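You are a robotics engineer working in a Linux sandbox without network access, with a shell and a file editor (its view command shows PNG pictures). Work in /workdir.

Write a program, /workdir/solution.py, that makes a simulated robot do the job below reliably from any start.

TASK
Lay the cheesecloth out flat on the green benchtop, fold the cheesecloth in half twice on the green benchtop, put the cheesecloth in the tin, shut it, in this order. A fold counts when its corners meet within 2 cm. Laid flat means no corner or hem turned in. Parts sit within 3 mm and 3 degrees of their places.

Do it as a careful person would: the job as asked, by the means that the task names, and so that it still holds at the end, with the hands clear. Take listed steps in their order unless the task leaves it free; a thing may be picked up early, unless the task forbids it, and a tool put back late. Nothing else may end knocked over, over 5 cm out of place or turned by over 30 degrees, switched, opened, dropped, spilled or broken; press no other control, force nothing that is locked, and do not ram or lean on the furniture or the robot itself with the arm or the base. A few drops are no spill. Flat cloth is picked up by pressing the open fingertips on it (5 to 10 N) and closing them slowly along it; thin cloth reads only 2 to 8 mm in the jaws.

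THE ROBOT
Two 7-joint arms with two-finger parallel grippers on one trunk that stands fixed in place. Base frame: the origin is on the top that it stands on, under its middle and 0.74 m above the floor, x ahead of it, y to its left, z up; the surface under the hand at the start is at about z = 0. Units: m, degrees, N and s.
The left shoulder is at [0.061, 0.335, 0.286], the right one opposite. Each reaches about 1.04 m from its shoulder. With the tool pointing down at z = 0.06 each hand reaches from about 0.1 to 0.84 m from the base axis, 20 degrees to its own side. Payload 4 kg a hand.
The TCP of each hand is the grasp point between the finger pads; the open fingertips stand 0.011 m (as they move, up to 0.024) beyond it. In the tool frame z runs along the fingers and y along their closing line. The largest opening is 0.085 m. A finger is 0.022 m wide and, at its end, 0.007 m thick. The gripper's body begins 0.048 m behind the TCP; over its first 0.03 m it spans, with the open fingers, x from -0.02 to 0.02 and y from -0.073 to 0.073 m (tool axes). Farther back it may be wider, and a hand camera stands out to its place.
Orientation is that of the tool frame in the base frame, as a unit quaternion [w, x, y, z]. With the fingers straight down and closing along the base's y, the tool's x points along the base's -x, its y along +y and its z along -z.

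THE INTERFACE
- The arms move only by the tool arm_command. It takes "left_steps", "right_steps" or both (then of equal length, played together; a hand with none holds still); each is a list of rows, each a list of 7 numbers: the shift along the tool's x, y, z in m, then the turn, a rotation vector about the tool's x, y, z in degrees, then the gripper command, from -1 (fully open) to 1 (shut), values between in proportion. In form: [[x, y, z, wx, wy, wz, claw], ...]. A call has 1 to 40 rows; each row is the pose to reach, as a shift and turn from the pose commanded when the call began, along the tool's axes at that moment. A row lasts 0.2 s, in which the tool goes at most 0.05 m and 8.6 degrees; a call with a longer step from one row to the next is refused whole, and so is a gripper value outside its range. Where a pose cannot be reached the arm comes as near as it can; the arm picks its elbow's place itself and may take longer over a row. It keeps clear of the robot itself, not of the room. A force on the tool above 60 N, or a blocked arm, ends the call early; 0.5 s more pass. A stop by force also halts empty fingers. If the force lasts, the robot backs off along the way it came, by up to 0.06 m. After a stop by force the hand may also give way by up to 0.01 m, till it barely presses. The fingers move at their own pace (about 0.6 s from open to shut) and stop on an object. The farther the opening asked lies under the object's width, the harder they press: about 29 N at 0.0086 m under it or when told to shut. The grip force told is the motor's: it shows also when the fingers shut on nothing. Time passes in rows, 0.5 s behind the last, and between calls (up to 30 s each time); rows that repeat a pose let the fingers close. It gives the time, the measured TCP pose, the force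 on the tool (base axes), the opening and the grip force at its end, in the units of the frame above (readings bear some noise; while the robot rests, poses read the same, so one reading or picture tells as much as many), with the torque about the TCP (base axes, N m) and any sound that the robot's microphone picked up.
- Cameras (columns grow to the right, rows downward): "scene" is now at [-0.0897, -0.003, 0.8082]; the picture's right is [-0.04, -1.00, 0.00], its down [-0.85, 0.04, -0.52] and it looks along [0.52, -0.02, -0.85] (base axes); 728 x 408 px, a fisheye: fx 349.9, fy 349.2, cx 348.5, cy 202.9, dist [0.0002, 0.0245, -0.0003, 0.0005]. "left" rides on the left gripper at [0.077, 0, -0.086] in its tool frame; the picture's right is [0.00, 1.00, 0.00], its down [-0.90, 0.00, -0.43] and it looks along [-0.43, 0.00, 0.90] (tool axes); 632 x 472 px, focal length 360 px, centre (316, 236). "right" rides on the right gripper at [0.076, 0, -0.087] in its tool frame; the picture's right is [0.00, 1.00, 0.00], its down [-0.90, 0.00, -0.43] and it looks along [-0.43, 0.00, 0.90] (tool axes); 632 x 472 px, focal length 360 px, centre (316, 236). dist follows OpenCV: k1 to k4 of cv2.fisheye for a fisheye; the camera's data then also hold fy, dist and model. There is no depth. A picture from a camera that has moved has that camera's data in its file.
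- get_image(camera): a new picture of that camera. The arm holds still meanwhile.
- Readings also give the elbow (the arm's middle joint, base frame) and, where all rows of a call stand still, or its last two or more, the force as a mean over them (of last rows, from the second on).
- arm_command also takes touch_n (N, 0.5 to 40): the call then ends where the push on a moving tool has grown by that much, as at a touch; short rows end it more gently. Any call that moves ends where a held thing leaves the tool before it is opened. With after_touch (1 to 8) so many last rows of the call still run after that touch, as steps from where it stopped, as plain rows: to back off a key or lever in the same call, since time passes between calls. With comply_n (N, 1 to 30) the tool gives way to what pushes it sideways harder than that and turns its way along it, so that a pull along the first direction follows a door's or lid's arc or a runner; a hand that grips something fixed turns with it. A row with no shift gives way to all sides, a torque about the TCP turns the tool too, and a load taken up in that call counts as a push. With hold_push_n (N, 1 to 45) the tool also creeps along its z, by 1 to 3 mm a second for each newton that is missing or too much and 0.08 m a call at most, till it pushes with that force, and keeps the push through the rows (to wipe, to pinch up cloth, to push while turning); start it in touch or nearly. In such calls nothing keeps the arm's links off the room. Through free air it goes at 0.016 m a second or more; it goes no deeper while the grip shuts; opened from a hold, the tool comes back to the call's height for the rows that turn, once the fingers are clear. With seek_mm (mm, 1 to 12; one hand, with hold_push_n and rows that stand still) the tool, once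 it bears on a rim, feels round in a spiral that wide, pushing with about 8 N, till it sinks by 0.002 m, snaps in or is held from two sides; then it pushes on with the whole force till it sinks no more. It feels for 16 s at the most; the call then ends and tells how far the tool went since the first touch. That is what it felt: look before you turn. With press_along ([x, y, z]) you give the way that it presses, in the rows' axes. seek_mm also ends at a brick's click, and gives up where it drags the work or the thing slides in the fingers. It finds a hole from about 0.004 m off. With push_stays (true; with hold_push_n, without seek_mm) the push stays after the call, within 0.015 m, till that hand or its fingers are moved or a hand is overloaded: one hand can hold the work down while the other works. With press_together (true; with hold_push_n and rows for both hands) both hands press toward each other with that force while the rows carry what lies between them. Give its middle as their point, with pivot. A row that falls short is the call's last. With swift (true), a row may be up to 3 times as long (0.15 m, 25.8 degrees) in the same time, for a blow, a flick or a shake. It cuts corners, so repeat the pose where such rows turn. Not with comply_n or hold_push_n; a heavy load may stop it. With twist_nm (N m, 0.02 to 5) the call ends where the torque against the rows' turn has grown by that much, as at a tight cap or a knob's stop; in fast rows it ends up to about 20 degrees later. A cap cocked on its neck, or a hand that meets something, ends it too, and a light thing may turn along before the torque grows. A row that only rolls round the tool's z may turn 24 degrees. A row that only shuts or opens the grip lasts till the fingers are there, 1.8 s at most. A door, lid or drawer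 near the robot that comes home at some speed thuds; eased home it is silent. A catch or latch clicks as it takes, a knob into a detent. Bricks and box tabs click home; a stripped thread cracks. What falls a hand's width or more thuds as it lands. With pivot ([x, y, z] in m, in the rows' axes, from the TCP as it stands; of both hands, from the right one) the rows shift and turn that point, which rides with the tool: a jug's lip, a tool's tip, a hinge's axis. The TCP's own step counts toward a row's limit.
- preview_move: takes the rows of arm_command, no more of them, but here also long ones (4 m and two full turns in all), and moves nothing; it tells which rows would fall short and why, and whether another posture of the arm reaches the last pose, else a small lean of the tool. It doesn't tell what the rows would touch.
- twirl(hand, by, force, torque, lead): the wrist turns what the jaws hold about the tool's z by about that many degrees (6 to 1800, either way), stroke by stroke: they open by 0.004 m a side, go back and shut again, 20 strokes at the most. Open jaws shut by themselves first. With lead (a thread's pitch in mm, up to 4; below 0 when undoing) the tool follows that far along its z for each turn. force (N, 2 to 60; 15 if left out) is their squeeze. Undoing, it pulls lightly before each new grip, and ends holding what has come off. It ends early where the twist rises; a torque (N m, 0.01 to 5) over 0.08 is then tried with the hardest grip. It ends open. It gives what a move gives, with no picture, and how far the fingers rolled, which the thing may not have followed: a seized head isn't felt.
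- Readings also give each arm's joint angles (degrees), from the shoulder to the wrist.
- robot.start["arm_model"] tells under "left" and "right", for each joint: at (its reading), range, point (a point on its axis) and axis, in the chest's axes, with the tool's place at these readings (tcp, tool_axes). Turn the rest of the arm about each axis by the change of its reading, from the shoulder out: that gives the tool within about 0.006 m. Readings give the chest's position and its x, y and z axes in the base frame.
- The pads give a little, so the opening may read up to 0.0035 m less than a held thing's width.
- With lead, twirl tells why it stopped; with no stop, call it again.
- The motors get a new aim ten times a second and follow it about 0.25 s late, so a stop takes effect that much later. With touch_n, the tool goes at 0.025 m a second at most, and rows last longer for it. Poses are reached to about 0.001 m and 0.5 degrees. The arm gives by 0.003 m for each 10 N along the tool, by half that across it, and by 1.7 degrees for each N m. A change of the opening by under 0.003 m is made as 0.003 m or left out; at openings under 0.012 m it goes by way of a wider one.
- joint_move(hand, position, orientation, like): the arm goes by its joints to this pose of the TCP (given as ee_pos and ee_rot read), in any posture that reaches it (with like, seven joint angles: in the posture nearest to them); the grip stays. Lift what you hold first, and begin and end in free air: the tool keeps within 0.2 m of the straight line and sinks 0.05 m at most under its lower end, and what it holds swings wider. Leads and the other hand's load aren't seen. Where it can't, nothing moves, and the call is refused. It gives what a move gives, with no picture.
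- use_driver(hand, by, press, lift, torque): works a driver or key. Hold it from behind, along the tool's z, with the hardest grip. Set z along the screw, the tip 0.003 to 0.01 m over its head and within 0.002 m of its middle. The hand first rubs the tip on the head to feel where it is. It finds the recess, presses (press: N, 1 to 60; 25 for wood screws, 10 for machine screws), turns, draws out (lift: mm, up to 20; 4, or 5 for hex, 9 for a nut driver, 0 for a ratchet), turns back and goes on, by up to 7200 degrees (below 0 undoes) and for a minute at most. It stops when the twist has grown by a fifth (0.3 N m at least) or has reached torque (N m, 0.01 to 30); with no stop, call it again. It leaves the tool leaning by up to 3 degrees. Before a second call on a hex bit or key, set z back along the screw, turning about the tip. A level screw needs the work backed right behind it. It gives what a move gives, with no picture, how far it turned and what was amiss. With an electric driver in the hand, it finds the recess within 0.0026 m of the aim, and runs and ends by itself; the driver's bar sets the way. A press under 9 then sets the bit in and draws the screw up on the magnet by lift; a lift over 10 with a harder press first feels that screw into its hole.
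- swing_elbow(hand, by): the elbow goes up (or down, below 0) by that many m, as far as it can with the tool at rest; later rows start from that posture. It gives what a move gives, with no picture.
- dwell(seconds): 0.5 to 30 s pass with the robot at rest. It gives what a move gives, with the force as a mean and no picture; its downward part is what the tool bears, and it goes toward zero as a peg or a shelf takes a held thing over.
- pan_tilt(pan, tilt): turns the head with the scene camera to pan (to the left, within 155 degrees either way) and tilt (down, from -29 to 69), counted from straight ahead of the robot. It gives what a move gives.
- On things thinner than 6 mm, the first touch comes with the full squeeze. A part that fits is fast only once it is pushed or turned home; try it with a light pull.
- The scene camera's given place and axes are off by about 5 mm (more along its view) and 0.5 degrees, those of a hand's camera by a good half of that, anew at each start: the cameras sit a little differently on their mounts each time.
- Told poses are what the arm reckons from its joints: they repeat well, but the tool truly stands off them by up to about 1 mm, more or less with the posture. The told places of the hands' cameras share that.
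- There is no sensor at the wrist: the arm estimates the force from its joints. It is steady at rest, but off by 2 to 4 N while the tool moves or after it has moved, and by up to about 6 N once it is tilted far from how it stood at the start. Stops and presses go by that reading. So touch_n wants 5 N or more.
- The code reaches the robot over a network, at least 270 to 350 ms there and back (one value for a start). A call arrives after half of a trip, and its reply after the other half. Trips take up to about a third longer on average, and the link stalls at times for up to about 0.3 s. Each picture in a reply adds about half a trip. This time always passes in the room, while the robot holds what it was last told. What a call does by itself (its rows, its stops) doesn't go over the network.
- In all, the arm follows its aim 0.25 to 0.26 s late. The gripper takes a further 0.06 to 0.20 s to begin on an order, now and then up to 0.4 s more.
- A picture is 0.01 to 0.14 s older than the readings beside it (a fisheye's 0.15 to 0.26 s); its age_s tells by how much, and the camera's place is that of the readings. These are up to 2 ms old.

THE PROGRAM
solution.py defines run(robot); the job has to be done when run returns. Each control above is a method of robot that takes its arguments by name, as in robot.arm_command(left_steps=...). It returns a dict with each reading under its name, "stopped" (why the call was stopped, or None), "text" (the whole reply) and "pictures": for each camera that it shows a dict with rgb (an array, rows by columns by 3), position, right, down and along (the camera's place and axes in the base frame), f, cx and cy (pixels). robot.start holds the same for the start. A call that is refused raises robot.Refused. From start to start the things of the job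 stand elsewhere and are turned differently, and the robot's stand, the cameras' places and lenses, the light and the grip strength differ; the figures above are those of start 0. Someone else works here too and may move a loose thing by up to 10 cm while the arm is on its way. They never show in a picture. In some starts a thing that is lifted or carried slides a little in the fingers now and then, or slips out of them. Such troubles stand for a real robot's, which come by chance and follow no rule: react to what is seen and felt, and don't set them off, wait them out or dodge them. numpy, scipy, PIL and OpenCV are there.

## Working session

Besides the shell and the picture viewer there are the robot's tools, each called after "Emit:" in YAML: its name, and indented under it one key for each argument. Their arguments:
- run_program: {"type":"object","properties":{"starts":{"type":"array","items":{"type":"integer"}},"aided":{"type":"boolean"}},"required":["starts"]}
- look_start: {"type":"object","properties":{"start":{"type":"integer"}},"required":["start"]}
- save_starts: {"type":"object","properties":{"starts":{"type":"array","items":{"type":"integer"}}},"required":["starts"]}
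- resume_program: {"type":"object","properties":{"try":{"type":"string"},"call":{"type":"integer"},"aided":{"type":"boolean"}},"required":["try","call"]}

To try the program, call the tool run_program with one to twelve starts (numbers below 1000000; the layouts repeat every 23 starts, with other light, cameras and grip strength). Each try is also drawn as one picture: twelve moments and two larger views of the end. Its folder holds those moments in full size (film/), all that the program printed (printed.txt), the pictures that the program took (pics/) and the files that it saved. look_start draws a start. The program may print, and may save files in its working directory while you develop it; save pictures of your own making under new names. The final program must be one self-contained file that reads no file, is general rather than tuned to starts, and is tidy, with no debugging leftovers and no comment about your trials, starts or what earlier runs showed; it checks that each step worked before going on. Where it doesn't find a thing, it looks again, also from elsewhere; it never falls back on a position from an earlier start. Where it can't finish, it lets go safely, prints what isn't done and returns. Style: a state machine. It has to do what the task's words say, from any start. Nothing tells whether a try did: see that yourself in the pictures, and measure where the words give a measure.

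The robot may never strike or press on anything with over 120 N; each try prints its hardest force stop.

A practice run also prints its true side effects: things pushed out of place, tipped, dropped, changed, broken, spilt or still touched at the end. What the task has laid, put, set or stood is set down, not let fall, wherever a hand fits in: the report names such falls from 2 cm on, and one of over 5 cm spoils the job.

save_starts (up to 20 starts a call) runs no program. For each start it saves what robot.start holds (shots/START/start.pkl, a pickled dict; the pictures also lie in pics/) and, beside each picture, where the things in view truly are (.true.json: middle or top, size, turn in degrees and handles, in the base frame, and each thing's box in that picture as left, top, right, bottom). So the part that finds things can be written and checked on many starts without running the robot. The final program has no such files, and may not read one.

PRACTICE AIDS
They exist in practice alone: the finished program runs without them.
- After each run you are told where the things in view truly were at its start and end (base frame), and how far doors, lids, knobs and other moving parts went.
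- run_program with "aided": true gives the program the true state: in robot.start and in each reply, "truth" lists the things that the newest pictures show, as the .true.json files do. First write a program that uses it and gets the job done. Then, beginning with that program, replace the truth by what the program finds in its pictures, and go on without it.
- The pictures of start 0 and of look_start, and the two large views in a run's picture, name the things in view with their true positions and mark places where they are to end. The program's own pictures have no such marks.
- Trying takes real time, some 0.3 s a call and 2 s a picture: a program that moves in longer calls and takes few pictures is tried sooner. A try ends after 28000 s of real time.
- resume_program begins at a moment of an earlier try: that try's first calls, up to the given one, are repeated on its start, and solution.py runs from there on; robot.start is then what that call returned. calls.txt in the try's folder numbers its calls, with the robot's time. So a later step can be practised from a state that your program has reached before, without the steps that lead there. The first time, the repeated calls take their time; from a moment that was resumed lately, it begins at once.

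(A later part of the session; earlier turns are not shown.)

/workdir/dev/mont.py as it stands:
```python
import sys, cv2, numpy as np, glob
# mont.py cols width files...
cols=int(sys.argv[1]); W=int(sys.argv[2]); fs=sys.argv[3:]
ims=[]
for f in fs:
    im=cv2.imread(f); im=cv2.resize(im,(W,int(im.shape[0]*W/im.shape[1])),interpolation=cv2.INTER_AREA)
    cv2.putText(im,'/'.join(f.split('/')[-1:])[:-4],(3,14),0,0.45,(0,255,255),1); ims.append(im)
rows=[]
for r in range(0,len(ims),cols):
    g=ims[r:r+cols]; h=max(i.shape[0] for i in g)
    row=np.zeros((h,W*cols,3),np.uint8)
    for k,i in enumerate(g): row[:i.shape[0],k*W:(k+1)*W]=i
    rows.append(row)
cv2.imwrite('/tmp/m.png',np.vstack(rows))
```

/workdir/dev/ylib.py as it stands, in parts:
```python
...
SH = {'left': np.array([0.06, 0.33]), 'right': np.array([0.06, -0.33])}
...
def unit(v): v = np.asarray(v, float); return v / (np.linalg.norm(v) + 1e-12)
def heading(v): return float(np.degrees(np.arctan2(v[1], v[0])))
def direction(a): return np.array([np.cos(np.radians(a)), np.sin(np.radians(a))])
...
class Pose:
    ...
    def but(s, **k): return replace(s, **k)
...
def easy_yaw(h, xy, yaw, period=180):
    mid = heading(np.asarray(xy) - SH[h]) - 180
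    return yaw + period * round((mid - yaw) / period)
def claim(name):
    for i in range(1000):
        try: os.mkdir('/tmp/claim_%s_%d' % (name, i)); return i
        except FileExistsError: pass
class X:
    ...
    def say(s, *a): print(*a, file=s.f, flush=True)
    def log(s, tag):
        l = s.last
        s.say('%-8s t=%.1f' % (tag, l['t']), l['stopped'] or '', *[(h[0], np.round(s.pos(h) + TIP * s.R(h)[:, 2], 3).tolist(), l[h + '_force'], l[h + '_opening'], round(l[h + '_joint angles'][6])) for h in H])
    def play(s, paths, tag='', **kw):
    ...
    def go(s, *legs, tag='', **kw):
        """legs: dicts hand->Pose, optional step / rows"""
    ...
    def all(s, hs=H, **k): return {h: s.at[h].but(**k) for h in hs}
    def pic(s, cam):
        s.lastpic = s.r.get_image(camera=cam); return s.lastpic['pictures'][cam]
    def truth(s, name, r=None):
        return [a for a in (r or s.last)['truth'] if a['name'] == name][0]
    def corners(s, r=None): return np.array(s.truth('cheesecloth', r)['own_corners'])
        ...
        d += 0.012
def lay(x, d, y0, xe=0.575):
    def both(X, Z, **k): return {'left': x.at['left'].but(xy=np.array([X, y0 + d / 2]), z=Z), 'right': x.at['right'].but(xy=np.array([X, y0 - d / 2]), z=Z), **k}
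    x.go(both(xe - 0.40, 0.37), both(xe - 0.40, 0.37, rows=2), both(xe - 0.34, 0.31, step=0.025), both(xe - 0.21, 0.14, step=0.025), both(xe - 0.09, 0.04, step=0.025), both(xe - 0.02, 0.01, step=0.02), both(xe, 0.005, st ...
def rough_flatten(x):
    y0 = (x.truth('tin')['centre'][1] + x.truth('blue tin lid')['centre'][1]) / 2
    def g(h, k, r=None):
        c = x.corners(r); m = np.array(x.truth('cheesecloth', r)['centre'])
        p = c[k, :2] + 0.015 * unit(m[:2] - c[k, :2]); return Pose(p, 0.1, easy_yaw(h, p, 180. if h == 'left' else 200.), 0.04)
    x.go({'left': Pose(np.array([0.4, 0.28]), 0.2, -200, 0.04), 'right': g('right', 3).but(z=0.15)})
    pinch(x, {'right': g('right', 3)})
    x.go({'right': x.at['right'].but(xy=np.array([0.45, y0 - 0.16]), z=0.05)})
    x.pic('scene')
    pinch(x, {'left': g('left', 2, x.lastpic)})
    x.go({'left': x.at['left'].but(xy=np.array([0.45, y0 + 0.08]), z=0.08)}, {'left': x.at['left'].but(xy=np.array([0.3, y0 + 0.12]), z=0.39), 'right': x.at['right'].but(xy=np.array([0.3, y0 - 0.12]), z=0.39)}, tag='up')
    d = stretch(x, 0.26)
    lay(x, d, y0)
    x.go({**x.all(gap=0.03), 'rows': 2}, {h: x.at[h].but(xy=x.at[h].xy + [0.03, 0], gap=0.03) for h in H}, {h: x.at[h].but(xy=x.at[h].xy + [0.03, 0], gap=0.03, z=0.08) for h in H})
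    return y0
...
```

```bash
cd /workdir; for s in 157 180 203; do echo == $s; awk '/^RES 0/{f=1} /^RES 1/{f=0} f' runs/006_start$s/log.txt | cut -c1-200; done; for d in runs/006*; do grep VAR $d/log.txt; grep '^lift' $d/log.txt | sed -E 's/\[[^]]*\], //g' | tr '\n' ' '; echo; done
```

```text
== 157
RES 0 0.98 0.021 [0.344 0.349 0.342 0.343] [[0.267, -0.214, 0.001], [0.256, 0.135, 0.001], [0.597, 0.15, 0.021], [0.61, -0.192, 0.001]]
press    t=63.3  ('l', [0.263, 0.123, 0.001], [1.1, 0.6, 8.3], 0.0205, 53) ('r', [0.273, -0.202, 0.002], [0.2, -0.9, 7.7], 0.0195, 72)
pinch    t=66.4  ('l', [0.264, 0.124, 0.001], [3.5, -0.1, 6.7], 0.0, 52) ('r', [0.274, -0.203, 0.002], [1.7, 0.3, 7.6], 0.0, 72)
lift     t=67.9  ('l', [0.283, 0.124, 0.038], [-0.4, 0.9, -1.9], 0.0, 54) ('r', [0.293, -0.203, 0.039], [1.3, -2.3, 0.6], 0.0, 72)
   c [[0.262, -0.214, 0.001], [0.251, 0.135, 0.001], [0.598, 0.15, 0.02], [0.606, -0.195, 0.001]]
up       t=70.6  ('l', [0.4, 0.126, 0.37], [-1.4, 0.8, 1.0], 0.0, 60) ('r', [0.4, -0.179, 0.369], [1.3, -2.3, 0.7], 0.0, 70)
   stretch 0.307 T -1.5
   stretch 0.319 T 0.3
   stretch 0.331 T 1.5
   stretch 0.343 T -0.0
   stretch 0.355 T 0.3
   stretch 0.367 T 0.8
lay      t=85.1  ('l', [0.576, 0.158, 0.006], [0.6, 1.0, -0.3], 0.0, 76) ('r', [0.575, -0.21, 0.004], [-0.4, -1.9, 1.9], 0.0, 86)
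   c [[0.262, -0.214, 0.001], [0.251, 0.135, 0.001], [0.603, 0.153, 0.008], [0.607, -0.195, 0.001]]
open     t=86.8  ('l', [0.575, 0.156, 0.005], [1.4, 1.7, -0.8], 0.0248, 76) ('r', [0.575, -0.21, 0.006], [1.8, -1.4, 1.9], 0.0251, 86)
   c [[0.262, -0.214, 0.001], [0.251, 0.135, 0.001], [0.604, 0.154, 0.004], [0.612, -0.194, 0.001]]
== 180
RES 0 0.98 0.014 [0.342 0.348 0.345 0.343] [[0.27, -0.206, 0.001], [0.266, 0.142, 0.001], [0.611, 0.159, 0.001], [0.611, -0.184, 0.001]]
press    t=55.7  ('l', [0.273, 0.136, 0.001], [1.9, 2.3, 7.5], 0.0317, -110) ('r', [0.276, -0.199, 0.001], [-0.2, -0.3, 6.9], 0.0307, -32)
pinch    t=58.3  ('l', [0.274, 0.134, 0.002], [1.9, -2.3, 6.5], 0.0016, -110) ('r', [0.276, -0.198, 0.002], [0.1, 1.4, 5.4], 0.0, -32)
lift     t=59.7  ('l', [0.292, 0.136, 0.036], [1.6, 1.2, -1.1], 0.0016, -104) ('r', [0.295, -0.2, 0.038], [0.4, 0.7, 0.0], 0.0, -39)
   c [[0.27, -0.189, 0.001], [0.291, 0.136, 0.035], [0.608, 0.157, 0.001], [0.601, -0.188, 0.001]]
up       t=62.3  ('l', [0.399, 0.132, 0.371], [1.5, 0.2, -1.6], 0.0016, -80) ('r', [0.399, -0.184, 0.37], [-0.4, 0.0, -0.3], 0.0, -60)
   stretch 0.316 T -0.4
   stretch 0.328 T -1.0
   stretch 0.340 T -0.2
   stretch 0.352 T -0.4
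   stretch 0.364 T -0.3
lay      t=75.4  ('l', [0.575, 0.157, 0.004], [2.2, 0.7, -1.8], 0.0016, -77) ('r', [0.577, -0.208, 0.006], [0.2, -1.5, -1.1], 0.0, -32)
   c [[0.272, 0.157, 0.013], [0.574, 0.157, 0.003], [0.3, 0.28, 0.028], [0.405, 0.109, 0.001]]
open     t=77.5  ('l', [0.575, 0.156, 0.005], [2.4, 0.2, -1.6], 0.025, -77) ('r', [0.575, -0.209, 0.005], [0.0, -1.3, -1.0], 0.025, -32)
   c [[0.272, 0.157, 0.013], [0.58, 0.16, 0.013], [0.299, 0.279, 0.028], [0.405, 0.109, 0.001]]
== 203
RES 0 0.98 0.013 [0.344 0.349 0.35  0.348] [[0.258, -0.187, 0.001], [0.271, 0.162, 0.001], [0.621, 0.157, 0.001], [0.602, -0.19, 0.001]]
press    t=64.2  ('l', [0.286, 0.147, 0.001], [0.1, 1.3, 5.4], 0.0296, 28) ('r', [0.273, -0.173, 0.001], [-1.7, -0.8, 6.6], 0.0304, 44)
pinch    t=71.5  ('l', [0.286, 0.146, 0.002], [-2.6, -1.4, 8.5], 0.0, 28) ('r', [0.274, -0.173, 0.002], [-1.2, 1.0, 5.0], 0.0024, 44)
lift     t=73.7  ('l', [0.304, 0.147, 0.037], [0.3, -0.3, -0.4], 0.0, 26) ('r', [0.293, -0.174, 0.038], [0.7, -2.1, -0.4], 0.0024, 39)
   c [[0.279, -0.186, 0.046], [0.257, 0.156, 0.001], [0.614, 0.161, 0.001], [0.598, -0.189, 0.001]]
up       t=76.3  ('l', [0.4, 0.125, 0.37], [-0.5, 1.3, -0.2], 0.0, 21) ('r', [0.401, -0.177, 0.369], [0.2, -0.9, 0.6], 0.0024, 26)
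   stretch 0.301 T -1.5
   stretch 0.313 T -0.4
   stretch 0.325 T -0.3
   stretch 0.337 T -0.4
   stretch 0.349 T -0.1
   stretch 0.361 T -0.1
lay      t=90.6  ('l', [0.576, 0.155, 0.005], [-1.7, 0.1, -0.9], 0.0, 41) ('r', [0.574, -0.209, 0.004], [-1.5, -0.4, 2.7], 0.0024, 52)
   c [[0.56, -0.222, 0.013], [0.274, -0.163, 0.014], [0.411, -0.125, 0.001], [0.295, -0.187, 0.036]]
open     t=92.4  ('l', [0.575, 0.154, 0.006], [-0.6, -0.4, -0.5], 0.0248, 41) ('r', [0.574, -0.207, 0.005], [-0.6, -1.3, 0.9], 0.0253, 52)
   c [[0.553, -0.211, 0.016], [0.273, -0.163, 0.014], [0.411, -0.125, 0.001], [0.295, -0.186, 0.036]]
VAR 5 (135, 0.02, 0.009, 0.009)
lift     t=64.1  ('l', 0.0, -13) ('r', 0.0019, 60) 
VAR 0 (90, 0.03, 0.011, 0.01)
lift     t=62.0  ('l', 0.0024, 25) ('r', 0.0015, 84) lift     t=105.8  ('l', 0.0, 23) ('r', 0.0024, 81) lift     t=141.2 stopped in row 1 (left hand): the arm was blocked (hand on the other arm); the commanded pose is now the measured one ('l', 0.0, -35) ('r', 0.0, -37) 
VAR 1 (90, 0.02, 0.011, 0.006)
lift     t=67.9  ('l', 0.0, 54) ('r', 0.0, 72) lift     t=105.1  ('l', 0.0, 50) ('r', 0.0, 82) lift     t=144.6  ('l', 0.0, 45) ('r', 0.0, 93) 
VAR 3 (45, 0.03, 0.006, 0.006)
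lift     t=59.7  ('l', 0.0016, -104) ('r', 0.0, -39) lift     t=96.5  ('l', 0.0016, -75) ('r', 0.0016, 57) lift     t=166.7  ('l', 0.0026, -50) ('r', 0.0, 24) 
VAR 6 (0, 0.03, 0.01, 0.011)
lift     t=61.8 stopped in row 3 (right hand): the held thing left the tool; the commanded pose is now the measured one ('l', 0.0019, -38) ('r', 0.0, 13) 
VAR 4 (135, 0.03, 0.014, 0.014)
lift     t=73.7  ('l', 0.0, 26) ('r', 0.0024, 39) 
VAR 9 (135, 0.04, 0.02, 0.02)
lift     t=79.2  ('l', 0.0, -55) ('r', 0.0023, 21) 
VAR 2 (45, 0.04, 0.01, 0.01)
lift     t=72.8  ('l', 0.0024, -85) ('r', 0.0021, -37) lift     t=110.5  ('l', 0.0021, -83) ('r', 0.0024, -53) lift     t=149.4  ('l', 0.0024, -74) ('r', 0.0, -42) 
VAR 7 (90, 0.03, 0.011, 0.02)
lift     t=67.3 stopped in row 3 (left hand): the held thing left the tool; the commanded pose is now the measured one ('l', 0.0, 41) ('r', 0.0, 88) lift     t=111.0  ('l', 0.0026, 36) ('r', 0.0003, 94) 
VAR 11 (0, 0.02, 0.006, 0.008)
lift     t=76.7 stopped in row 3 (right hand): the held thing left the tool; the commanded pose is now the measured one ('l', 0.0, -45) ('r', 0.0, 24) lift     t=112.3  ('l', 0.0, -61) ('r', 0.0, 24) lift     t=152.7  ('l', 0.0, -72) ('r', 0.0, 24) 
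VAR 10 (90, 0.02, 0.005, 0.003)
lift     t=63.9  ('l', 0.0, -34) ('r', 0.0, 86) lift     t=104.9  ('l', 0.0, -38) ('r', 0.0, 97) lift     t=143.0  ('l', 0.0, -38) ('r', 0.0, 102) 
VAR 8 (45, 0.02, 0.004, 0.004)
lift     t=70.6  ('l', 0.0, -88) ('r', 0.0, -122) 
```

```bash
cd /workdir/dev && cat >> ylib.py <<'EOF'
def run(robot):
    x = X(robot)
    try: main(x)
    except Exception:
        import traceback; x.say('CRASH', traceback.format_exc())
def corner_pose(h, c, i, j, k, th, w0, a, b, ref=(0, 0)):
    e1 = unit(c[j, :2] - c[i, :2]); e2 = np.array([-e1[1], e1[0]]); e2 = e2 * np.sign(e2 @ (c[k, :2] - c[i, :2]))
    p = c[i, :2] + a * e1 + b * e2
    cl = np.cos(np.radians(th)) * e1 + np.sin(np.radians(th)) * e2
    return Pose(p, 0.1, easy_yaw(h, p + ref, heading(cl) + 90), w0), e1, e2
EOF
cat > e5.py <<'EOF'
def main(x):
    for (i, j, k), var in zip([(3, 2, 0), (0, 1, 3), (2, 3, 1), (1, 0, 2)], [(90, .03, .011, .010), (45, .04, .01, .01), (135, .04, .02, .02), (90, .04, .012, .025)]):
        x.pic('scene'); c = x.corners(x.lastpic)
        h = 'right' if c[i, 1] < 0 else 'left'
        g, e1, e2 = corner_pose(h, c, i, j, k, *var)
        x.go({h: x.at[h].but(z=0.1)}, {h: g})
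        x.go({h: g.but(z=0.004), 'step': 0.02})
        x.play({h: [x.at[h]] * 4}, 'press', hold_push_n=8); x.pic(h)
        for w in (g.gap * 0.7, g.gap * 0.4, 0):
            x.play({h: [x.at[h].but(gap=w)] * 2}, 'close', hold_push_n=8); x.pic(h)
        x.go({h: x.at[h].but(z=0.03, xy=x.at[h].xy + 0.005 * (e1 + e2)), 'step': 0.01}, tag='lift'); x.pic(h)
        x.go({h: g.but(z=0.004, gap=0.), 'step': 0.01}, {h: g.but(z=0.004), 'rows': 3}, {h: g.but(z=0.03)}); x.pic(h)
        x.go({h: g.but(z=0.2)})
EOF
cat ylib.py e5.py > ../solution.py; tail -3 ../runs/006_start157/calls.txt
```

```text
71 165.8 s arm_command
72 169.3 s arm_command
73 169.7 s get_image
```

Emit:
resume_program:
  try: "006_start157"
  call: 72
  aided: true

```text
start 157: the program ran to its end; ended at 281 s after 64 calls; force stops 0; side effects: none; picture: runs/007_start157/film.png
truly, at the start (base frame, m): cheesecloth middle [0.406, -0.018, 0.02], its own corners [[0.323, -0.079, 0.001], [0.369, 0.035, 0.001], [0.383, 0.098, 0.041], [0.464, -0.122, 0.002]], 27% lying open; green benchtop top [0.28, -0.05, 0.0], turned -90.0 degrees; cloth tin top [0.471, 0.386, 0.004], turned -83.0 degrees; tin middle [0.471, 0.386, 0.023], turned -83.0 degrees; blue tin lid middle [0.35, -0.439, 0.022], turned -59.0 degrees
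truly, at the end (base frame, m): cheesecloth middle [0.418, -0.038, 0.001], its own corners [[0.256, -0.223, 0.001], [0.239, 0.12, 0.001], [0.58, 0.153, 0.002], [0.602, -0.198, 0.001]], 98% lying open; green benchtop top [0.28, -0.05, 0.0], turned -90.0 degrees; cloth tin top [0.471, 0.386, 0.004], turned -83.0 degrees; tin middle [0.471, 0.386, 0.023], turned -83.0 degrees; blue tin lid middle [0.35, -0.439, 0.022], turned -59.0 degrees
```

```bash
cd /workdir; d=$(ls -d runs/*/ | tail -1); cat $d/log.txt | grep -E 'lift|CRASH|Error'; cat > dev/crop.py <<'EOF'
import sys, cv2, numpy as np
# crop.py cols x0 y0 x1 y1 scale files
cols=int(sys.argv[1]); x0,y0,x1,y1=map(int,sys.argv[2:6]); s=float(sys.argv[6]); ims=[]
for f in sys.argv[7:]:
    im=cv2.resize(cv2.imread(f)[y0:y1,x0:x1],None,fx=s,fy=s,interpolation=cv2.INTER_AREA); cv2.putText(im,f.split('/')[-1][:-4],(3,12),0,0.4,(0,255,255),1); ims.append(im)
while len(ims)%cols: ims.append(ims[0]*0)
cv2.imwrite('/tmp/m.png',np.vstack([np.hstack(ims[r:r+cols]) for r in range(0,len(ims),cols)]))
EOF
python3 dev/crop.py 6 176 160 456 400 0.9 $(ls $d/pics/*.png | grep -v scene | tail -24)
```

```text
lift     t=192.7  ('l', [0.4, 0.399, 0.249], [1.6, 0.4, -0.6], 0.0403, 17) ('r', [0.586, -0.183, 0.027], [1.5, 0.2, 0.5], 0.0026, 96)
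lift     t=221.1  ('l', [0.4, 0.399, 0.249], [1.6, 0.7, -0.8], 0.0403, 17) ('r', [0.28, -0.209, 0.029], [-0.2, -0.4, 0.5], 0.002, -9)
lift     t=244.2  ('l', [0.561, 0.114, 0.026], [0.7, 2.6, -0.5], 0.0026, -48) ('r', [0.274, -0.214, 0.201], [0.1, -0.7, 1.2], 0.0399, -40)
lift     t=275.1  ('l', [0.277, 0.105, 0.028], [0.5, 0.9, -0.9], 0.0023, 39) ('r', [0.274, -0.214, 0.201], [0.3, -0.7, 1.2], 0.0399, -40)
```

View /tmp/m.png

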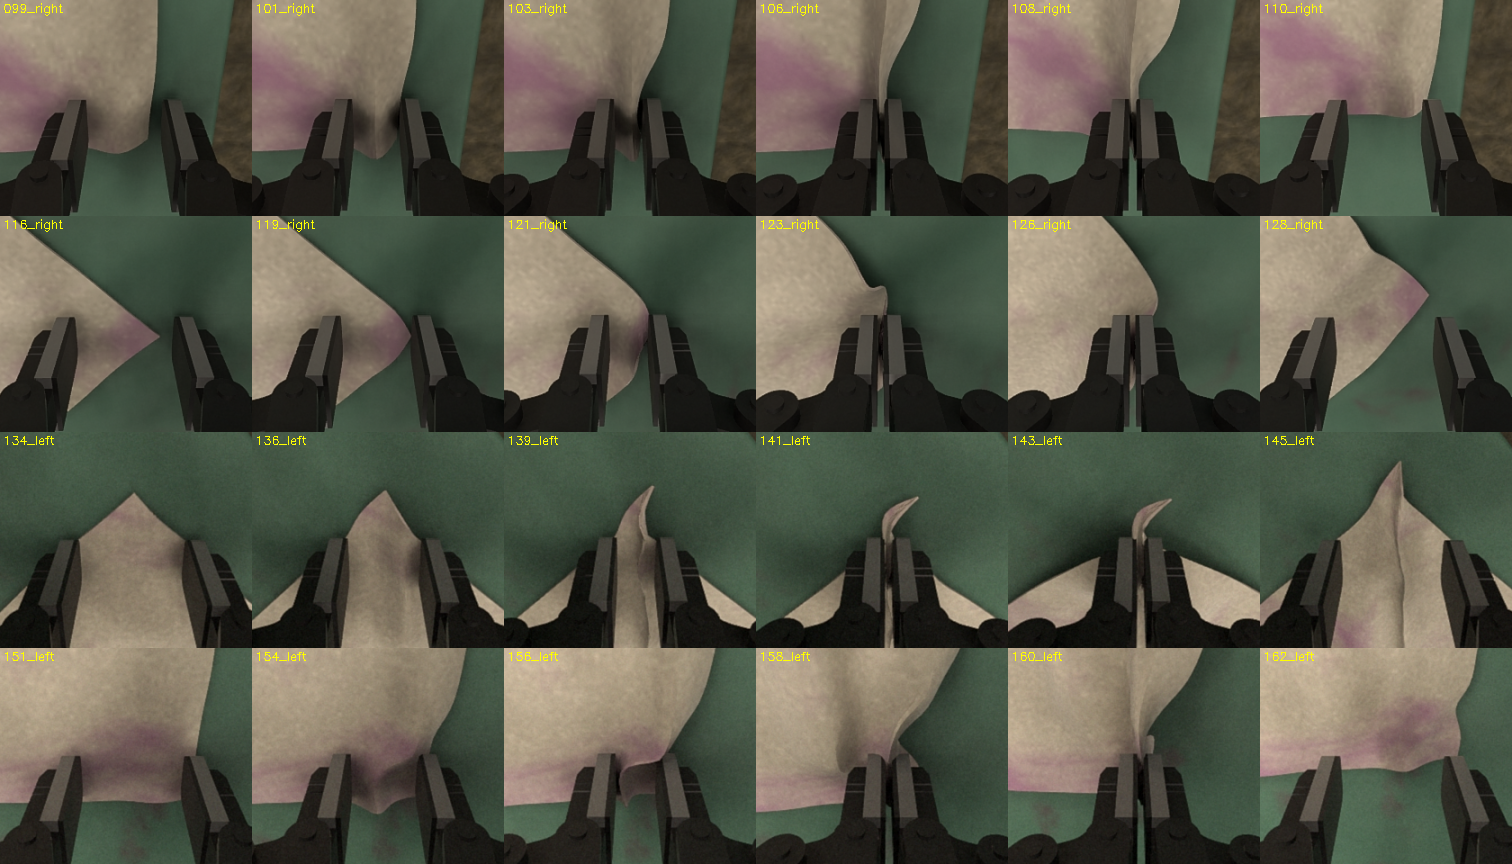

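```bash
cd /workdir/dev && cat > e6.py <<'EOF'
def main(x):
    k = claim('e6'); rng = np.random.default_rng(k)
    y0 = rough_flatten(x)
    for it in range(22):
        x.pic('scene'); c = x.corners(x.lastpic); t = x.truth('cheesecloth', x.lastpic)
        if t['lies_open'] < 0.85: x.say('ABORT', t); return
        order = np.argsort(c[:, 0]); far = (it // 3) % 2 == 0
        pair = sorted(order[2:] if far else order[:2], key=lambda i: -c[i, 1]); other = order[:2] if far else order[2:]
        push = float(rng.choice([5, 8, 12])); n = int(rng.choice([3, 6, 10])); g = {}; rec = {}; E = {}
        for h, i, j in zip(H, pair, pair[::-1]):
            th = int(rng.choice([90, 90, 90, 45, 135])); w0 = float(rng.choice([.03, .04, .05])); m = rng.uniform(-0.012, 0.012)
            if th == 90: a, b = rng.uniform(0.006, 0.022), w0 / 2 - m
            elif th == 45: a = b = (w0 / 2 - m) / 1.414
            else: a = b = (w0 / 2 + 0.002 - m) / 1.414
            g[h], e1, e2 = corner_pose(h, c, i, j, other[0], th, w0, a, b); E[h] = unit(e1 + e2)
            if np.linalg.norm(g[h].xy - SH[h]) < 0.245: g[h] = g[h].but(xy=g[h].xy)
            rec[h] = dict(h=h, far=far, th=th, w0=w0, m=m, a=a, b=b, push=push, n=n, r=float(np.linalg.norm(g[h].xy - SH[h])), i=int(i), before=c.tolist(), outline=t['corners'], xy=g[h].xy.tolist())
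        x.go({h: g[h].but(z=0.04) for h in H}, {**{h: p.but(z=0.006) for h, p in g.items()}, 'step': 0.02})
        x.play({h: [x.at[h]] * 4 for h in g}, '', hold_push_n=push)
        for h in H: rec[h].update(z0=x.at[h].z, f0=x.last[h + '_force'][2], xy0=x.at[h].xy.tolist())
        t0 = x.last['t']
        x.play({h: [x.at[h].but(gap=g[h].gap * (1 - k / n)) for k in range(1, n + 1)] + [x.at[h].but(gap=0.)] for h in g}, '', hold_push_n=push)
        for h in H: rec[h].update(op0=x.last[h + '_opening'], f1=x.last[h + '_force'][2], dt=x.last['t'] - t0)
        for _ in range(3):
            x.go({**{h: g[h].but(z=0.035, gap=0., xy=g[h].xy + 0.01 * E[h]) for h in H}, 'step': 0.015})
            if not x.last['stopped']: break
        for h in H:
            rec[h].update(op1=x.last[h + '_opening'], lifted=x.corners()[rec[h]['i']].tolist()); x.say('REC', json.dumps(rec[h]))
        low = {h: g[h].but(z=0.002, gap=0., xy=g[h].xy - 0.003 * E[h]) for h in H}
        x.go({**low, 'step': 0.015}, {**{h: low[h].but(gap=g[h].gap) for h in H}, 'rows': 3}, {h: low[h].but(gap=g[h].gap, z=0.04) for h in H})
EOF
sed -i "s/    y0 = (x.truth('tin')\['centre'\]\[1\] + x.truth('blue tin lid')\['centre'\]\[1\]) \/ 2/    y0 = 0.0/; s/xe=0.575/xe=0.585/" ylib.py; cat ylib.py e6.py > ../solution.py
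```

```text
(no output)
```

Emit:
run_program:
  starts: [19,42,65,88,111,134,157,180,203,226]
  aided: true

```text
start 19: the program ran to its end; ended at 96 s after 38 calls; force stops 0; side effects: none; picture: runs/008_start19/film.png
truly, at the start (base frame, m): cheesecloth middle [0.406, -0.018, 0.02], its own corners [[0.323, -0.079, 0.001], [0.369, 0.035, 0.001], [0.383, 0.098, 0.041], [0.464, -0.122, 0.002]], 27% lying open; green benchtop top [0.28, -0.05, 0.0], turned -90.0 degrees; cloth tin top [0.471, 0.386, 0.004], turned -83.0 degrees; tin middle [0.471, 0.386, 0.023], turned -83.0 degrees; blue tin lid middle [0.35, -0.439, 0.022], turned -59.0 degrees
truly, at the end (base frame, m): cheesecloth middle [0.523, -0.013, -0.008], its own corners [[0.365, -0.201, 0.001], [0.352, 0.152, 0.001], [0.638, 0.166, -0.071], [0.624, -0.163, -0.06]], 80% lying open; green benchtop top [0.28, -0.05, 0.0], turned -90.0 degrees; cloth tin top [0.471, 0.386, 0.004], turned -83.0 degrees; tin middle [0.471, 0.386, 0.023], turned -83.0 degrees; blue tin lid middle [0.35, -0.439, 0.022], turned -59.0 degrees

start 42: the program ran to its end; ended at 123 s after 49 calls; force stops 0; side effects: none; picture: runs/008_start42/film.png
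truly, at the start (base frame, m): cheesecloth middle [0.406, -0.018, 0.02], its own corners [[0.323, -0.079, 0.001], [0.369, 0.035, 0.001], [0.383, 0.098, 0.041], [0.464, -0.122, 0.002]], 27% lying open; green benchtop top [0.28, -0.05, 0.0], turned -90.0 degrees; cloth tin top [0.471, 0.386, 0.004], turned -83.0 degrees; tin middle [0.471, 0.386, 0.023], turned -83.0 degrees; blue tin lid middle [0.35, -0.439, 0.022], turned -59.0 degrees
truly, at the end (base frame, m): cheesecloth middle [0.5, -0.008, -0.002], its own corners [[0.327, -0.182, 0.011], [0.398, 0.147, 0.001], [0.634, 0.167, -0.043], [0.622, -0.178, -0.036]], 84% lying open; green benchtop top [0.28, -0.05, 0.0], turned -90.0 degrees; cloth tin top [0.471, 0.386, 0.004], turned -83.0 degrees; tin middle [0.471, 0.386, 0.023], turned -83.0 degrees; blue tin lid middle [0.35, -0.439, 0.022], turned -59.0 degrees

start 65: the program ran to its end; ended at 150 s after 38 calls; force stops 0; side effects: none; picture: runs/008_start65/film.png
truly, at the start (base frame, m): cheesecloth middle [0.406, -0.018, 0.02], its own corners [[0.323, -0.078, 0.001], [0.369, 0.036, 0.001], [0.383, 0.098, 0.041], [0.464, -0.122, 0.002]], 27% lying open; green benchtop top [0.28, -0.05, 0.0], turned -90.0 degrees; cloth tin top [0.471, 0.386, 0.004], turned -83.0 degrees; tin middle [0.471, 0.386, 0.023], turned -83.0 degrees; blue tin lid middle [0.35, -0.439, 0.022], turned -59.0 degrees
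truly, at the end (base frame, m): cheesecloth middle [0.518, 0.008, -0.006], its own corners [[0.338, -0.16, 0.001], [0.363, 0.189, 0.001], [0.631, 0.172, -0.074], [0.628, -0.165, -0.042]], 82% lying open; green benchtop top [0.28, -0.05, 0.0], turned -90.0 degrees; cloth tin top [0.471, 0.386, 0.004], turned -83.0 degrees; tin middle [0.471, 0.386, 0.023], turned -83.0 degrees; blue tin lid middle [0.35, -0.439, 0.022], turned -59.0 degrees

start 88: the program ran to its end; ended at 54 s after 23 calls; force stops 0; side effects: none; picture: runs/008_start88/film.png
truly, at the start (base frame, m): cheesecloth middle [0.406, -0.018, 0.02], its own corners [[0.323, -0.079, 0.001], [0.369, 0.035, 0.001], [0.383, 0.098, 0.041], [0.464, -0.122, 0.002]], 27% lying open; green benchtop top [0.28, -0.05, 0.0], turned -90.0 degrees; cloth tin top [0.471, 0.386, 0.004], turned -83.0 degrees; tin middle [0.471, 0.386, 0.023], turned -83.0 degrees; blue tin lid middle [0.35, -0.439, 0.022], turned -59.0 degrees
truly, at the end (base frame, m): cheesecloth middle [0.401, 0.174, 0.008], its own corners [[0.372, 0.165, 0.001], [0.297, 0.227, 0.002], [0.631, 0.204, 0.03], [0.418, 0.149, 0.001]], 38% lying open; green benchtop top [0.28, -0.05, 0.0], turned -90.0 degrees; cloth tin top [0.471, 0.386, 0.004], turned -83.0 degrees; tin middle [0.471, 0.386, 0.023], turned -83.0 degrees; blue tin lid middle [0.35, -0.439, 0.022], turned -59.0 degrees

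start 111: the program ran to its end; ended at 240 s after 74 calls; force stops 0; side effects: none; picture: runs/008_start111/film.png
truly, at the start (base frame, m): cheesecloth middle [0.406, -0.018, 0.02], its own corners [[0.323, -0.079, 0.001], [0.369, 0.035, 0.001], [0.383, 0.098, 0.041], [0.464, -0.122, 0.002]], 27% lying open; green benchtop top [0.28, -0.05, 0.0], turned -90.0 degrees; cloth tin top [0.471, 0.386, 0.004], turned -83.0 degrees; tin middle [0.471, 0.386, 0.023], turned -83.0 degrees; blue tin lid middle [0.35, -0.439, 0.022], turned -59.0 degrees
truly, at the end (base frame, m): cheesecloth middle [0.519, 0.034, -0.006], its own corners [[0.332, -0.123, 0.004], [0.376, 0.225, 0.001], [0.637, 0.183, -0.086], [0.629, -0.158, -0.042]], 82% lying open; green benchtop top [0.28, -0.05, 0.0], turned -90.0 degrees; cloth tin top [0.471, 0.386, 0.004], turned -83.0 degrees; tin middle [0.471, 0.386, 0.023], turned -83.0 degrees; blue tin lid middle [0.35, -0.439, 0.022], turned -59.0 degrees

start 134: the program ran to its end; ended at 344 s after 104 calls; force stops 0; side effects: none; picture: runs/008_start134/film.png
truly, at the start (base frame, m): cheesecloth middle [0.406, -0.018, 0.02], its own corners [[0.323, -0.079, 0.001], [0.369, 0.035, 0.001], [0.383, 0.098, 0.041], [0.464, -0.122, 0.002]], 27% lying open; green benchtop top [0.28, -0.05, 0.0], turned -90.0 degrees; cloth tin top [0.471, 0.386, 0.004], turned -83.0 degrees; tin middle [0.471, 0.386, 0.023], turned -83.0 degrees; blue tin lid middle [0.35, -0.439, 0.022], turned -59.0 degrees
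truly, at the end (base frame, m): cheesecloth middle [0.524, -0.056, -0.007], its own corners [[0.402, -0.265, 0.001], [0.324, 0.077, 0.003], [0.646, 0.151, -0.03], [0.616, -0.172, -0.088]], 80% lying open; green benchtop top [0.28, -0.05, 0.0], turned -90.0 degrees; cloth tin top [0.471, 0.386, 0.004], turned -83.0 degrees; tin middle [0.471, 0.386, 0.023], turned -83.0 degrees; blue tin lid middle [0.35, -0.439, 0.022], turned -59.0 degrees

start 157: the program ran to its end; ended at 104 s after 38 calls; force stops 0; side effects: none; picture: runs/008_start157/film.png
truly, at the start (base frame, m): cheesecloth middle [0.406, -0.018, 0.02], its own corners [[0.323, -0.079, 0.001], [0.369, 0.035, 0.001], [0.383, 0.098, 0.041], [0.464, -0.122, 0.002]], 27% lying open; green benchtop top [0.28, -0.05, 0.0], turned -90.0 degrees; cloth tin top [0.471, 0.386, 0.004], turned -83.0 degrees; tin middle [0.471, 0.386, 0.023], turned -83.0 degrees; blue tin lid middle [0.35, -0.439, 0.022], turned -59.0 degrees
truly, at the end (base frame, m): cheesecloth middle [0.516, 0.016, -0.005], its own corners [[0.33, -0.146, 0.001], [0.367, 0.203, 0.001], [0.645, 0.164, -0.079], [0.63, -0.16, -0.036]], 83% lying open; green benchtop top [0.28, -0.05, 0.0], turned -90.0 degrees; cloth tin top [0.471, 0.386, 0.004], turned -83.0 degrees; tin middle [0.471, 0.386, 0.023], turned -83.0 degrees; blue tin lid middle [0.35, -0.439, 0.022], turned -59.0 degrees

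start 180: the program ran to its end; ended at 220 s after 72 calls; force stops 0; side effects: none; picture: runs/008_start180/film.png
truly, at the start (base frame, m): cheesecloth middle [0.406, -0.018, 0.02], its own corners [[0.323, -0.078, 0.001], [0.369, 0.036, 0.001], [0.383, 0.098, 0.041], [0.464, -0.122, 0.002]], 27% lying open; green benchtop top [0.28, -0.05, 0.0], turned -90.0 degrees; cloth tin top [0.471, 0.386, 0.004], turned -83.0 degrees; tin middle [0.471, 0.386, 0.023], turned -83.0 degrees; blue tin lid middle [0.35, -0.439, 0.022], turned -59.0 degrees
truly, at the end (base frame, m): cheesecloth middle [0.519, 0.001, -0.008], its own corners [[0.356, -0.176, 0.001], [0.355, 0.172, 0.001], [0.632, 0.173, -0.069], [0.624, -0.163, -0.063]], 80% lying open; green benchtop top [0.28, -0.05, 0.0], turned -90.0 degrees; cloth tin top [0.471, 0.386, 0.004], turned -83.0 degrees; tin middle [0.471, 0.386, 0.023], turned -83.0 degrees; blue tin lid middle [0.35, -0.439, 0.022], turned -59.0 degrees

start 203: the program ran to its end; ended at 218 s after 76 calls; force stops 1, the hardest at 60 N; side effects: none; picture: runs/008_start203/film.png
truly, at the start (base frame, m): cheesecloth middle [0.406, -0.018, 0.02], its own corners [[0.323, -0.078, 0.001], [0.369, 0.036, 0.001], [0.383, 0.098, 0.041], [0.464, -0.122, 0.002]], 27% lying open; green benchtop top [0.28, -0.05, 0.0], turned -90.0 degrees; cloth tin top [0.471, 0.386, 0.004], turned -83.0 degrees; tin middle [0.471, 0.386, 0.023], turned -83.0 degrees; blue tin lid middle [0.35, -0.439, 0.022], turned -59.0 degrees
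truly, at the end (base frame, m): cheesecloth middle [0.519, 0.025, -0.007], its own corners [[0.356, -0.157, 0.009], [0.355, 0.181, 0.001], [0.64, 0.206, -0.06], [0.627, -0.133, -0.062]], 81% lying open; green benchtop top [0.28, -0.05, 0.0], turned -90.0 degrees; cloth tin top [0.471, 0.386, 0.004], turned -83.0 degrees; tin middle [0.471, 0.386, 0.023], turned -83.0 degrees; blue tin lid middle [0.35, -0.439, 0.022], turned -59.0 degrees

start 226: the program ran to its end; ended at 113 s after 37 calls; force stops 0; side effects: none; picture: runs/008_start226/film.png
truly, at the start (base frame, m): cheesecloth middle [0.406, -0.018, 0.02], its own corners [[0.323, -0.078, 0.001], [0.369, 0.036, 0.001], [0.383, 0.098, 0.041], [0.464, -0.122, 0.002]], 27% lying open; green benchtop top [0.28, -0.05, 0.0], turned -90.0 degrees; cloth tin top [0.471, 0.386, 0.004], turned -83.0 degrees; tin middle [0.471, 0.386, 0.023], turned -83.0 degrees; blue tin lid middle [0.35, -0.439, 0.022], turned -59.0 degrees
truly, at the end (base frame, m): cheesecloth middle [0.513, 0.005, -0.005], its own corners [[0.364, -0.193, 0.001], [0.33, 0.158, 0.001], [0.637, 0.198, -0.04], [0.626, -0.14, -0.065]], 84% lying open; green benchtop top [0.28, -0.05, 0.0], turned -90.0 degrees; cloth tin top [0.471, 0.386, 0.004], turned -83.0 degrees; tin middle [0.471, 0.386, 0.023], turned -83.0 degrees; blue tin lid middle [0.35, -0.439, 0.022], turned -59.0 degrees
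```

```bash
cd /workdir; grep -h -A8 -E 'CRASH' runs/008*/log.txt | tail -9; grep -c REC runs/008*/log.txt | tr '\n' ' '; cat > dev/a6.py <<'EOF'
import json,glob,numpy as np,sys
R=[json.loads(l[4:]) for f in glob.glob(sys.argv[1]+'*/log.txt') for l in open(f) if l.startswith('REC')]
for r in R:
    c=np.array(r['before']); o=np.array(r['outline'])
    r['ear']=np.linalg.norm(o[:,:2]-c[r['i'],:2],axis=1).min(); r['ok']=r['op1']>0.001; r['err']=np.linalg.norm(np.subtract(r['xy0'],r['xy']))
print(len(R)); R=[r for r in R if r['ear']<0.006 and r['err']<0.004 and r['before'][r['i']][0]<0.618]; print(len(R))
def tab(name,f,S):
    ks=sorted(set(map(f,S))); print('  ',name,' '.join('%s:%d/%d'%(k,sum(r['ok'] for r in S if f(r)==k),sum(1 for r in S if f(r)==k)) for k in ks))
for th in (90,45,135):
    S=[r for r in R if r['th']==th]; print(th)
    tab('w0',lambda r:r['w0'],S); tab('m',lambda r:int(np.floor(r['m']/0.004)*4),S); tab('bite',lambda r:int((r['w0']-r['m'])/0.005)*5,S); tab('push',lambda r:r['push'],S); tab('n',lambda r:r['n'],S); tab('a',lambda r:int(r['a']/0.004)*4,S); tab('h',lambda r:(r['h'],r['far']),S); tab('z',lambda r:r['before'][r['i']][2]>0.002,S)
print([ (n,np.mean([r['dt'] for r in R if r['n']==n]).round(1)) for n in (3,6,10)])
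EOF
python3 dev/a6.py runs/008
```

```text
runs/008_start111/log.txt:18 runs/008_start134/log.txt:28 runs/008_start157/log.txt:6 runs/008_start180/log.txt:18 runs/008_start19/log.txt:6 runs/008_start203/log.txt:18 runs/008_start226/log.txt:6 runs/008_start42/log.txt:10 runs/008_start65/log.txt:6 runs/008_start88/log.txt:0 116
34
90
   w0 0.03:7/7 0.04:7/7 0.05:10/11
   m -12:2/2 -8:4/4 -4:1/2 0:6/6 4:5/5 8:6/6
   bite 15:1/1 20:2/2 25:5/5 35:4/4 40:4/4 45:4/4 50:2/3 55:2/2
   push 5.0:12/13 8.0:3/3 12.0:9/9
   n 3:10/11 6:7/7 10:7/7
   a 4:2/2 8:8/9 12:8/8 16:3/3 20:3/3
   h ('left', False):12/12 ('right', False):11/12 ('right', True):1/1
   z False:19/19 True:5/6
45
   w0 0.03:1/1 0.04:2/2
   m -8:1/1 -4:1/1 4:1/1
   bite 20:1/1 40:2/2
   push 5.0:2/2 12.0:1/1
   n 3:2/2 10:1/1
   a 4:1/1 12:1/1 16:1/1
   h ('left', False):1/1 ('right', False):2/2
   z False:2/2 True:1/1
135
   w0 0.03:3/5 0.05:1/1
   m -12:1/1 -4:1/2 0:1/1 4:1/2
   bite 20:1/2 30:1/2 40:1/1 45:1/1
   push 5.0:0/1 8.0:1/1 12.0:3/4
   n 6:1/1 10:3/5
   a 4:1/2 12:1/2 16:1/1 20:1/1
   h ('left', False):0/2 ('right', False):3/3 ('right', True):1/1
   z False:2/4 True:2/2
[(3, np.float64(6.4)), (6, np.float64(5.9)), (10, np.float64(17.6))]
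```

```bash
cd /workdir/dev && cat >> ylib.py <<'EOF'
def leaned(h, g, rmin=0.258):
    ax = direction(g.yaw)
    for a in sorted(np.arange(-24, 25, 2.), key=abs):
        if np.linalg.norm(g.xy + ax * 0.33 * np.sin(np.radians(a)) - SH[h]) >= rmin: return g.but(lean=ax * a)
    return g
def pinch2(x, g, push=8, zs=0.05, n=3):
    x.go({h: p.but(z=zs) for h, p in g.items()}, {**{h: p.but(z=0.008) for h, p in g.items()}, 'step': 0.02})
    x.play({h: [x.at[h]] * 4 for h in g}, '', hold_push_n=push)
    x.play({h: [x.at[h].but(gap=g[h].gap * (1 - k / n)) for k in range(1, n + 1)] for h in g}, 'pinch', hold_push_n=push)
def top(x, xy, z=0.36):
    x.go(x.all(z=0.12), {'right': Pose(np.array(xy) + [0.02, 0], z, -180, 0.085), 'left': Pose(np.array([0.4, 0.42]), 0.25, -180, 0.04)})
    x.pic('right'); t = x.truth('cheesecloth', x.lastpic); x.say('TOP', {k: v for k, v in t.items() if k not in ('name', 'box')}); return x.corners(x.lastpic)
def fold1(x, c, B=0.028, m=0.004, a=0.013, hgt=0.11, back=0.0, sweep=0.035, pics=False):
    o = np.argsort(c[:, 0]); near = sorted(o[:2], key=lambda i: -c[i, 1]); far = sorted(o[2:], key=lambda i: -c[i, 1]); g = {}; T = {}; U = {}
    w0 = B + m
    for n, h in enumerate(H):
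        g[h], e1, e2 = corner_pose(h, c, near[n], near[1 - n], far[n], 90, w0, a, w0 / 2 - m, (0.15, 0)); g[h] = leaned(h, g[h])
        f1 = unit(c[far[1 - n], :2] - c[far[n], :2]); U[h] = unit(c[far[n], :2] - c[near[n], :2])
        T[h] = c[far[n], :2] + a * f1 - (B + back) * U[h]
    x.go(x.all(z=0.15), {h: g[h].but(z=0.12) for h in H})
    pinch2(x, g)
    S = dict(x.at)
    def at(s, z, **k): return {**{h: S[h].but(xy=S[h].xy + s * (T[h] - S[h].xy), z=z, lean=np.array(S[h].lean) * max(0, 1 - 2 * s)) for h in H}, **k}
    x.go(at(0.03, 0.02, step=0.01), at(0.2, hgt * 0.7, step=0.02), at(0.5, hgt, step=0.02), at(0.8, hgt * 0.6, step=0.02), at(0.97, 0.02, step=0.02), at(1, 0.006, step=0.007), tag='fold')
    x.say('   c', x.corners().tolist())
    if pics: x.pic('left')
    x.go({**x.all(gap=0.03), 'rows': 2}); x.say('   c', x.corners().tolist())
    if pics: x.pic('left')
    if sweep: x.go({**{h: x.at[h].but(xy=T[h] + U[h] * sweep, z=0.006) for h in H}, 'step': 0.008}); x.say('   c', x.corners().tolist())
    if pics: x.pic('left')
    x.go(x.all(z=0.05))
    if pics: x.pic('left')
    c = x.corners(); x.say('FOLD1', [(c[near[n]] - c[far[n]]).round(3).tolist() for n in range(2)])
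    return near, far
EOF
cat > e7.py <<'EOF'
def main(x):
    k = claim('e7'); var = [dict(B=0.028), dict(B=0.022, sweep=0), dict(B=0.035, hgt=0.08, sweep=0.05)][k]; x.say('VAR', var)
    x.pic('scene'); c = x.corners(x.lastpic)
    fold1(x, c, pics=True, **var)
    top(x, (0.5, -0.03), 0.3)
EOF
cat ylib.py e7.py > ../solution.py
```

```text
(no output)
```

Emit:
resume_program:
  try: "006_start157"
  call: 72
  aided: true

```text
start 157: the program ran to its end; ended at 200 s after 15 calls; force stops 0; side effects: none; picture: runs/009_start157/film.png
truly, at the start (base frame, m): cheesecloth middle [0.406, -0.018, 0.02], its own corners [[0.323, -0.079, 0.001], [0.369, 0.035, 0.001], [0.383, 0.098, 0.041], [0.464, -0.122, 0.002]], 27% lying open; green benchtop top [0.28, -0.05, 0.0], turned -90.0 degrees; cloth tin top [0.471, 0.386, 0.004], turned -83.0 degrees; tin middle [0.471, 0.386, 0.023], turned -83.0 degrees; blue tin lid middle [0.35, -0.439, 0.022], turned -59.0 degrees
truly, at the end (base frame, m): cheesecloth middle [0.507, -0.022, 0.002], its own corners [[0.595, -0.192, 0.006], [0.584, 0.152, 0.015], [0.596, 0.151, 0.001], [0.589, -0.196, 0.001]], 51% lying open; green benchtop top [0.28, -0.05, 0.0], turned -90.0 degrees; cloth tin top [0.471, 0.386, 0.004], turned -83.0 degrees; tin middle [0.471, 0.386, 0.023], turned -83.0 degrees; blue tin lid middle [0.35, -0.439, 0.022], turned -59.0 degrees
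```

Emit:
resume_program:
  try: "006_start157"
  call: 72
  aided: true

```text
start 157: the program ran to its end; ended at 206 s after 14 calls; force stops 0; side effects: none; picture: runs/010_start157/film.png
truly, at the start (base frame, m): cheesecloth middle [0.406, -0.018, 0.02], its own corners [[0.323, -0.079, 0.001], [0.369, 0.035, 0.001], [0.383, 0.098, 0.041], [0.464, -0.122, 0.002]], 27% lying open; green benchtop top [0.28, -0.05, 0.0], turned -90.0 degrees; cloth tin top [0.471, 0.386, 0.004], turned -83.0 degrees; tin middle [0.471, 0.386, 0.023], turned -83.0 degrees; blue tin lid middle [0.35, -0.439, 0.022], turned -59.0 degrees
truly, at the end (base frame, m): cheesecloth middle [0.5, 0.024, 0.003], its own corners [[0.319, -0.034, 0.001], [0.566, 0.149, 0.015], [0.659, 0.15, -0.035], [0.569, -0.182, 0.001]], 64% lying open; green benchtop top [0.28, -0.05, 0.0], turned -90.0 degrees; cloth tin top [0.471, 0.386, 0.004], turned -83.0 degrees; tin middle [0.471, 0.386, 0.023], turned -83.0 degrees; blue tin lid middle [0.35, -0.439, 0.022], turned -59.0 degrees
```

Emit:
resume_program:
  try: "006_start157"
  call: 72
  aided: true

```text
start 157: the program ran to its end; ended at 209 s after 15 calls; force stops 0; side effects: none; picture: runs/011_start157/film.png
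truly, at the start (base frame, m): cheesecloth middle [0.406, -0.018, 0.02], its own corners [[0.323, -0.079, 0.001], [0.369, 0.035, 0.001], [0.383, 0.098, 0.041], [0.464, -0.122, 0.002]], 27% lying open; green benchtop top [0.28, -0.05, 0.0], turned -90.0 degrees; cloth tin top [0.471, 0.386, 0.004], turned -83.0 degrees; tin middle [0.471, 0.386, 0.023], turned -83.0 degrees; blue tin lid middle [0.35, -0.439, 0.022], turned -59.0 degrees
truly, at the end (base frame, m): cheesecloth middle [0.51, -0.026, 0.002], its own corners [[0.593, -0.194, 0.018], [0.571, 0.152, 0.017], [0.586, 0.153, 0.001], [0.606, -0.192, 0.001]], 50% lying open; green benchtop top [0.28, -0.05, 0.0], turned -90.0 degrees; cloth tin top [0.471, 0.386, 0.004], turned -83.0 degrees; tin middle [0.471, 0.386, 0.023], turned -83.0 degrees; blue tin lid middle [0.35, -0.439, 0.022], turned -59.0 degrees
```

```bash
cd /workdir; for d in $(ls -d runs/*/ | tail -3); do echo $d; cut -c1-330 $d/log.txt; done; python3 dev/mont.py 5 340 $(for d in $(ls -d runs/*/ | tail -3); do ls $d/pics/*.png | grep -v scene | tail -5; done)
```

```text
runs/009_start157/
VAR {'B': 0.028}
pinch    t=182.1  ('l', [0.255, 0.123, 0.001], [2.2, 0.6, 7.6], 0.0023, 39) ('r', [0.261, -0.202, 0.004], [-1.9, -0.7, 10.9], 0.005, 83)
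fold     t=188.0  ('l', [0.565, 0.14, 0.002], [-0.1, -2.7, 2.8], 0.0023, 66) ('r', [0.573, -0.188, 0.007], [-2.3, 1.1, 8.7], 0.002, 97)
   c [[0.574, -0.196, 0.007], [0.565, 0.153, 0.004], [0.599, 0.151, 0.001], [0.597, -0.195, 0.001]]
   c [[0.568, -0.196, 0.015], [0.565, 0.153, 0.018], [0.584, 0.154, 0.001], [0.586, -0.198, 0.001]]
   c [[0.596, -0.191, 0.001], [0.59, 0.151, 0.009], [0.596, 0.151, 0.001], [0.589, -0.196, 0.001]]
FOLD1 [[-0.012, 0.001, 0.014], [0.006, 0.004, 0.005]]
TOP {'centre': [0.507, -0.022, 0.002], 'corners': [[0.595, -0.192, 0.006], [0.596, 0.151, 0.001], [0.419, 0.158, 0.001], [0.424, -0.201, 0.016]], 'top_z': 0.016, 'own_corners': [[0.595, -0.192, 0.006], [0.584, 0.152, 0.015], [0.596, 0.151, 0.001], [0.589, -0.196, 0.001]], 'lies_open': 0.51}
runs/010_start157/
VAR {'B': 0.022, 'sweep': 0}
pinch    t=190.1  ('l', [0.251, 0.122, 0.001], [0.6, 1.0, 8.0], 0.0017, 38) ('r', [0.26, -0.202, 0.003], [2.1, 0.2, 7.9], 0.0, 80)
fold     t=196.2  ('l', [0.572, 0.139, 0.003], [-1.4, 0.9, 4.8], 0.0017, 66) ('r', [0.576, -0.187, 0.004], [2.7, -1.1, 2.5], 0.0, 98)
   c [[0.32, -0.035, 0.001], [0.571, 0.153, 0.002], [0.659, 0.15, -0.034], [0.572, -0.182, 0.001]]
   c [[0.319, -0.034, 0.001], [0.566, 0.149, 0.015], [0.659, 0.15, -0.035], [0.555, -0.177, 0.002]]
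FOLD1 [[-0.093, -0.001, 0.05], [-0.25, 0.148, 0.0]]
TOP {'centre': [0.5, 0.024, 0.003], 'corners': [[0.659, 0.15, -0.035], [0.482, 0.213, 0.001], [0.319, -0.034, 0.001], [0.569, -0.182, 0.001]], 'top_z': 0.032, 'own_corners': [[0.319, -0.034, 0.001], [0.566, 0.149, 0.015], [0.659, 0.15, -0.035], [0.569, -0.182, 0.001]], 'lies_open': 0.64}
runs/011_start157/
VAR {'B': 0.035, 'hgt': 0.08, 'sweep': 0.05}
pinch    t=190.4  ('l', [0.258, 0.124, 0.001], [1.7, 0.6, 7.9], 0.005, 40) ('r', [0.265, -0.202, 0.002], [1.4, -0.3, 8.3], 0.0026, 84)
fold     t=195.9  ('l', [0.558, 0.138, 0.003], [-0.2, -0.3, 1.6], 0.0023, 64) ('r', [0.565, -0.186, 0.005], [0.2, -0.5, 3.2], 0.0026, 97)
   c [[0.565, -0.198, 0.002], [0.558, 0.151, 0.003], [0.59, 0.151, 0.001], [0.593, -0.195, 0.001]]
   c [[0.553, -0.201, 0.006], [0.547, 0.152, 0.011], [0.587, 0.152, 0.001], [0.593, -0.195, 0.001]]
   c [[0.585, -0.195, 0.01], [0.571, 0.152, 0.017], [0.586, 0.153, 0.001], [0.607, -0.192, 0.001]]
FOLD1 [[-0.015, -0.001, 0.016], [-0.013, -0.002, 0.017]]
TOP {'centre': [0.51, -0.026, 0.002], 'corners': [[0.606, -0.192, 0.001], [0.586, 0.153, 0.001], [0.41, 0.147, 0.001], [0.434, -0.211, 0.011]], 'top_z': 0.018, 'own_corners': [[0.593, -0.194, 0.018], [0.571, 0.152, 0.017], [0.586, 0.153, 0.001], [0.606, -0.192, 0.001]], 'lies_open': 0.5}
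```

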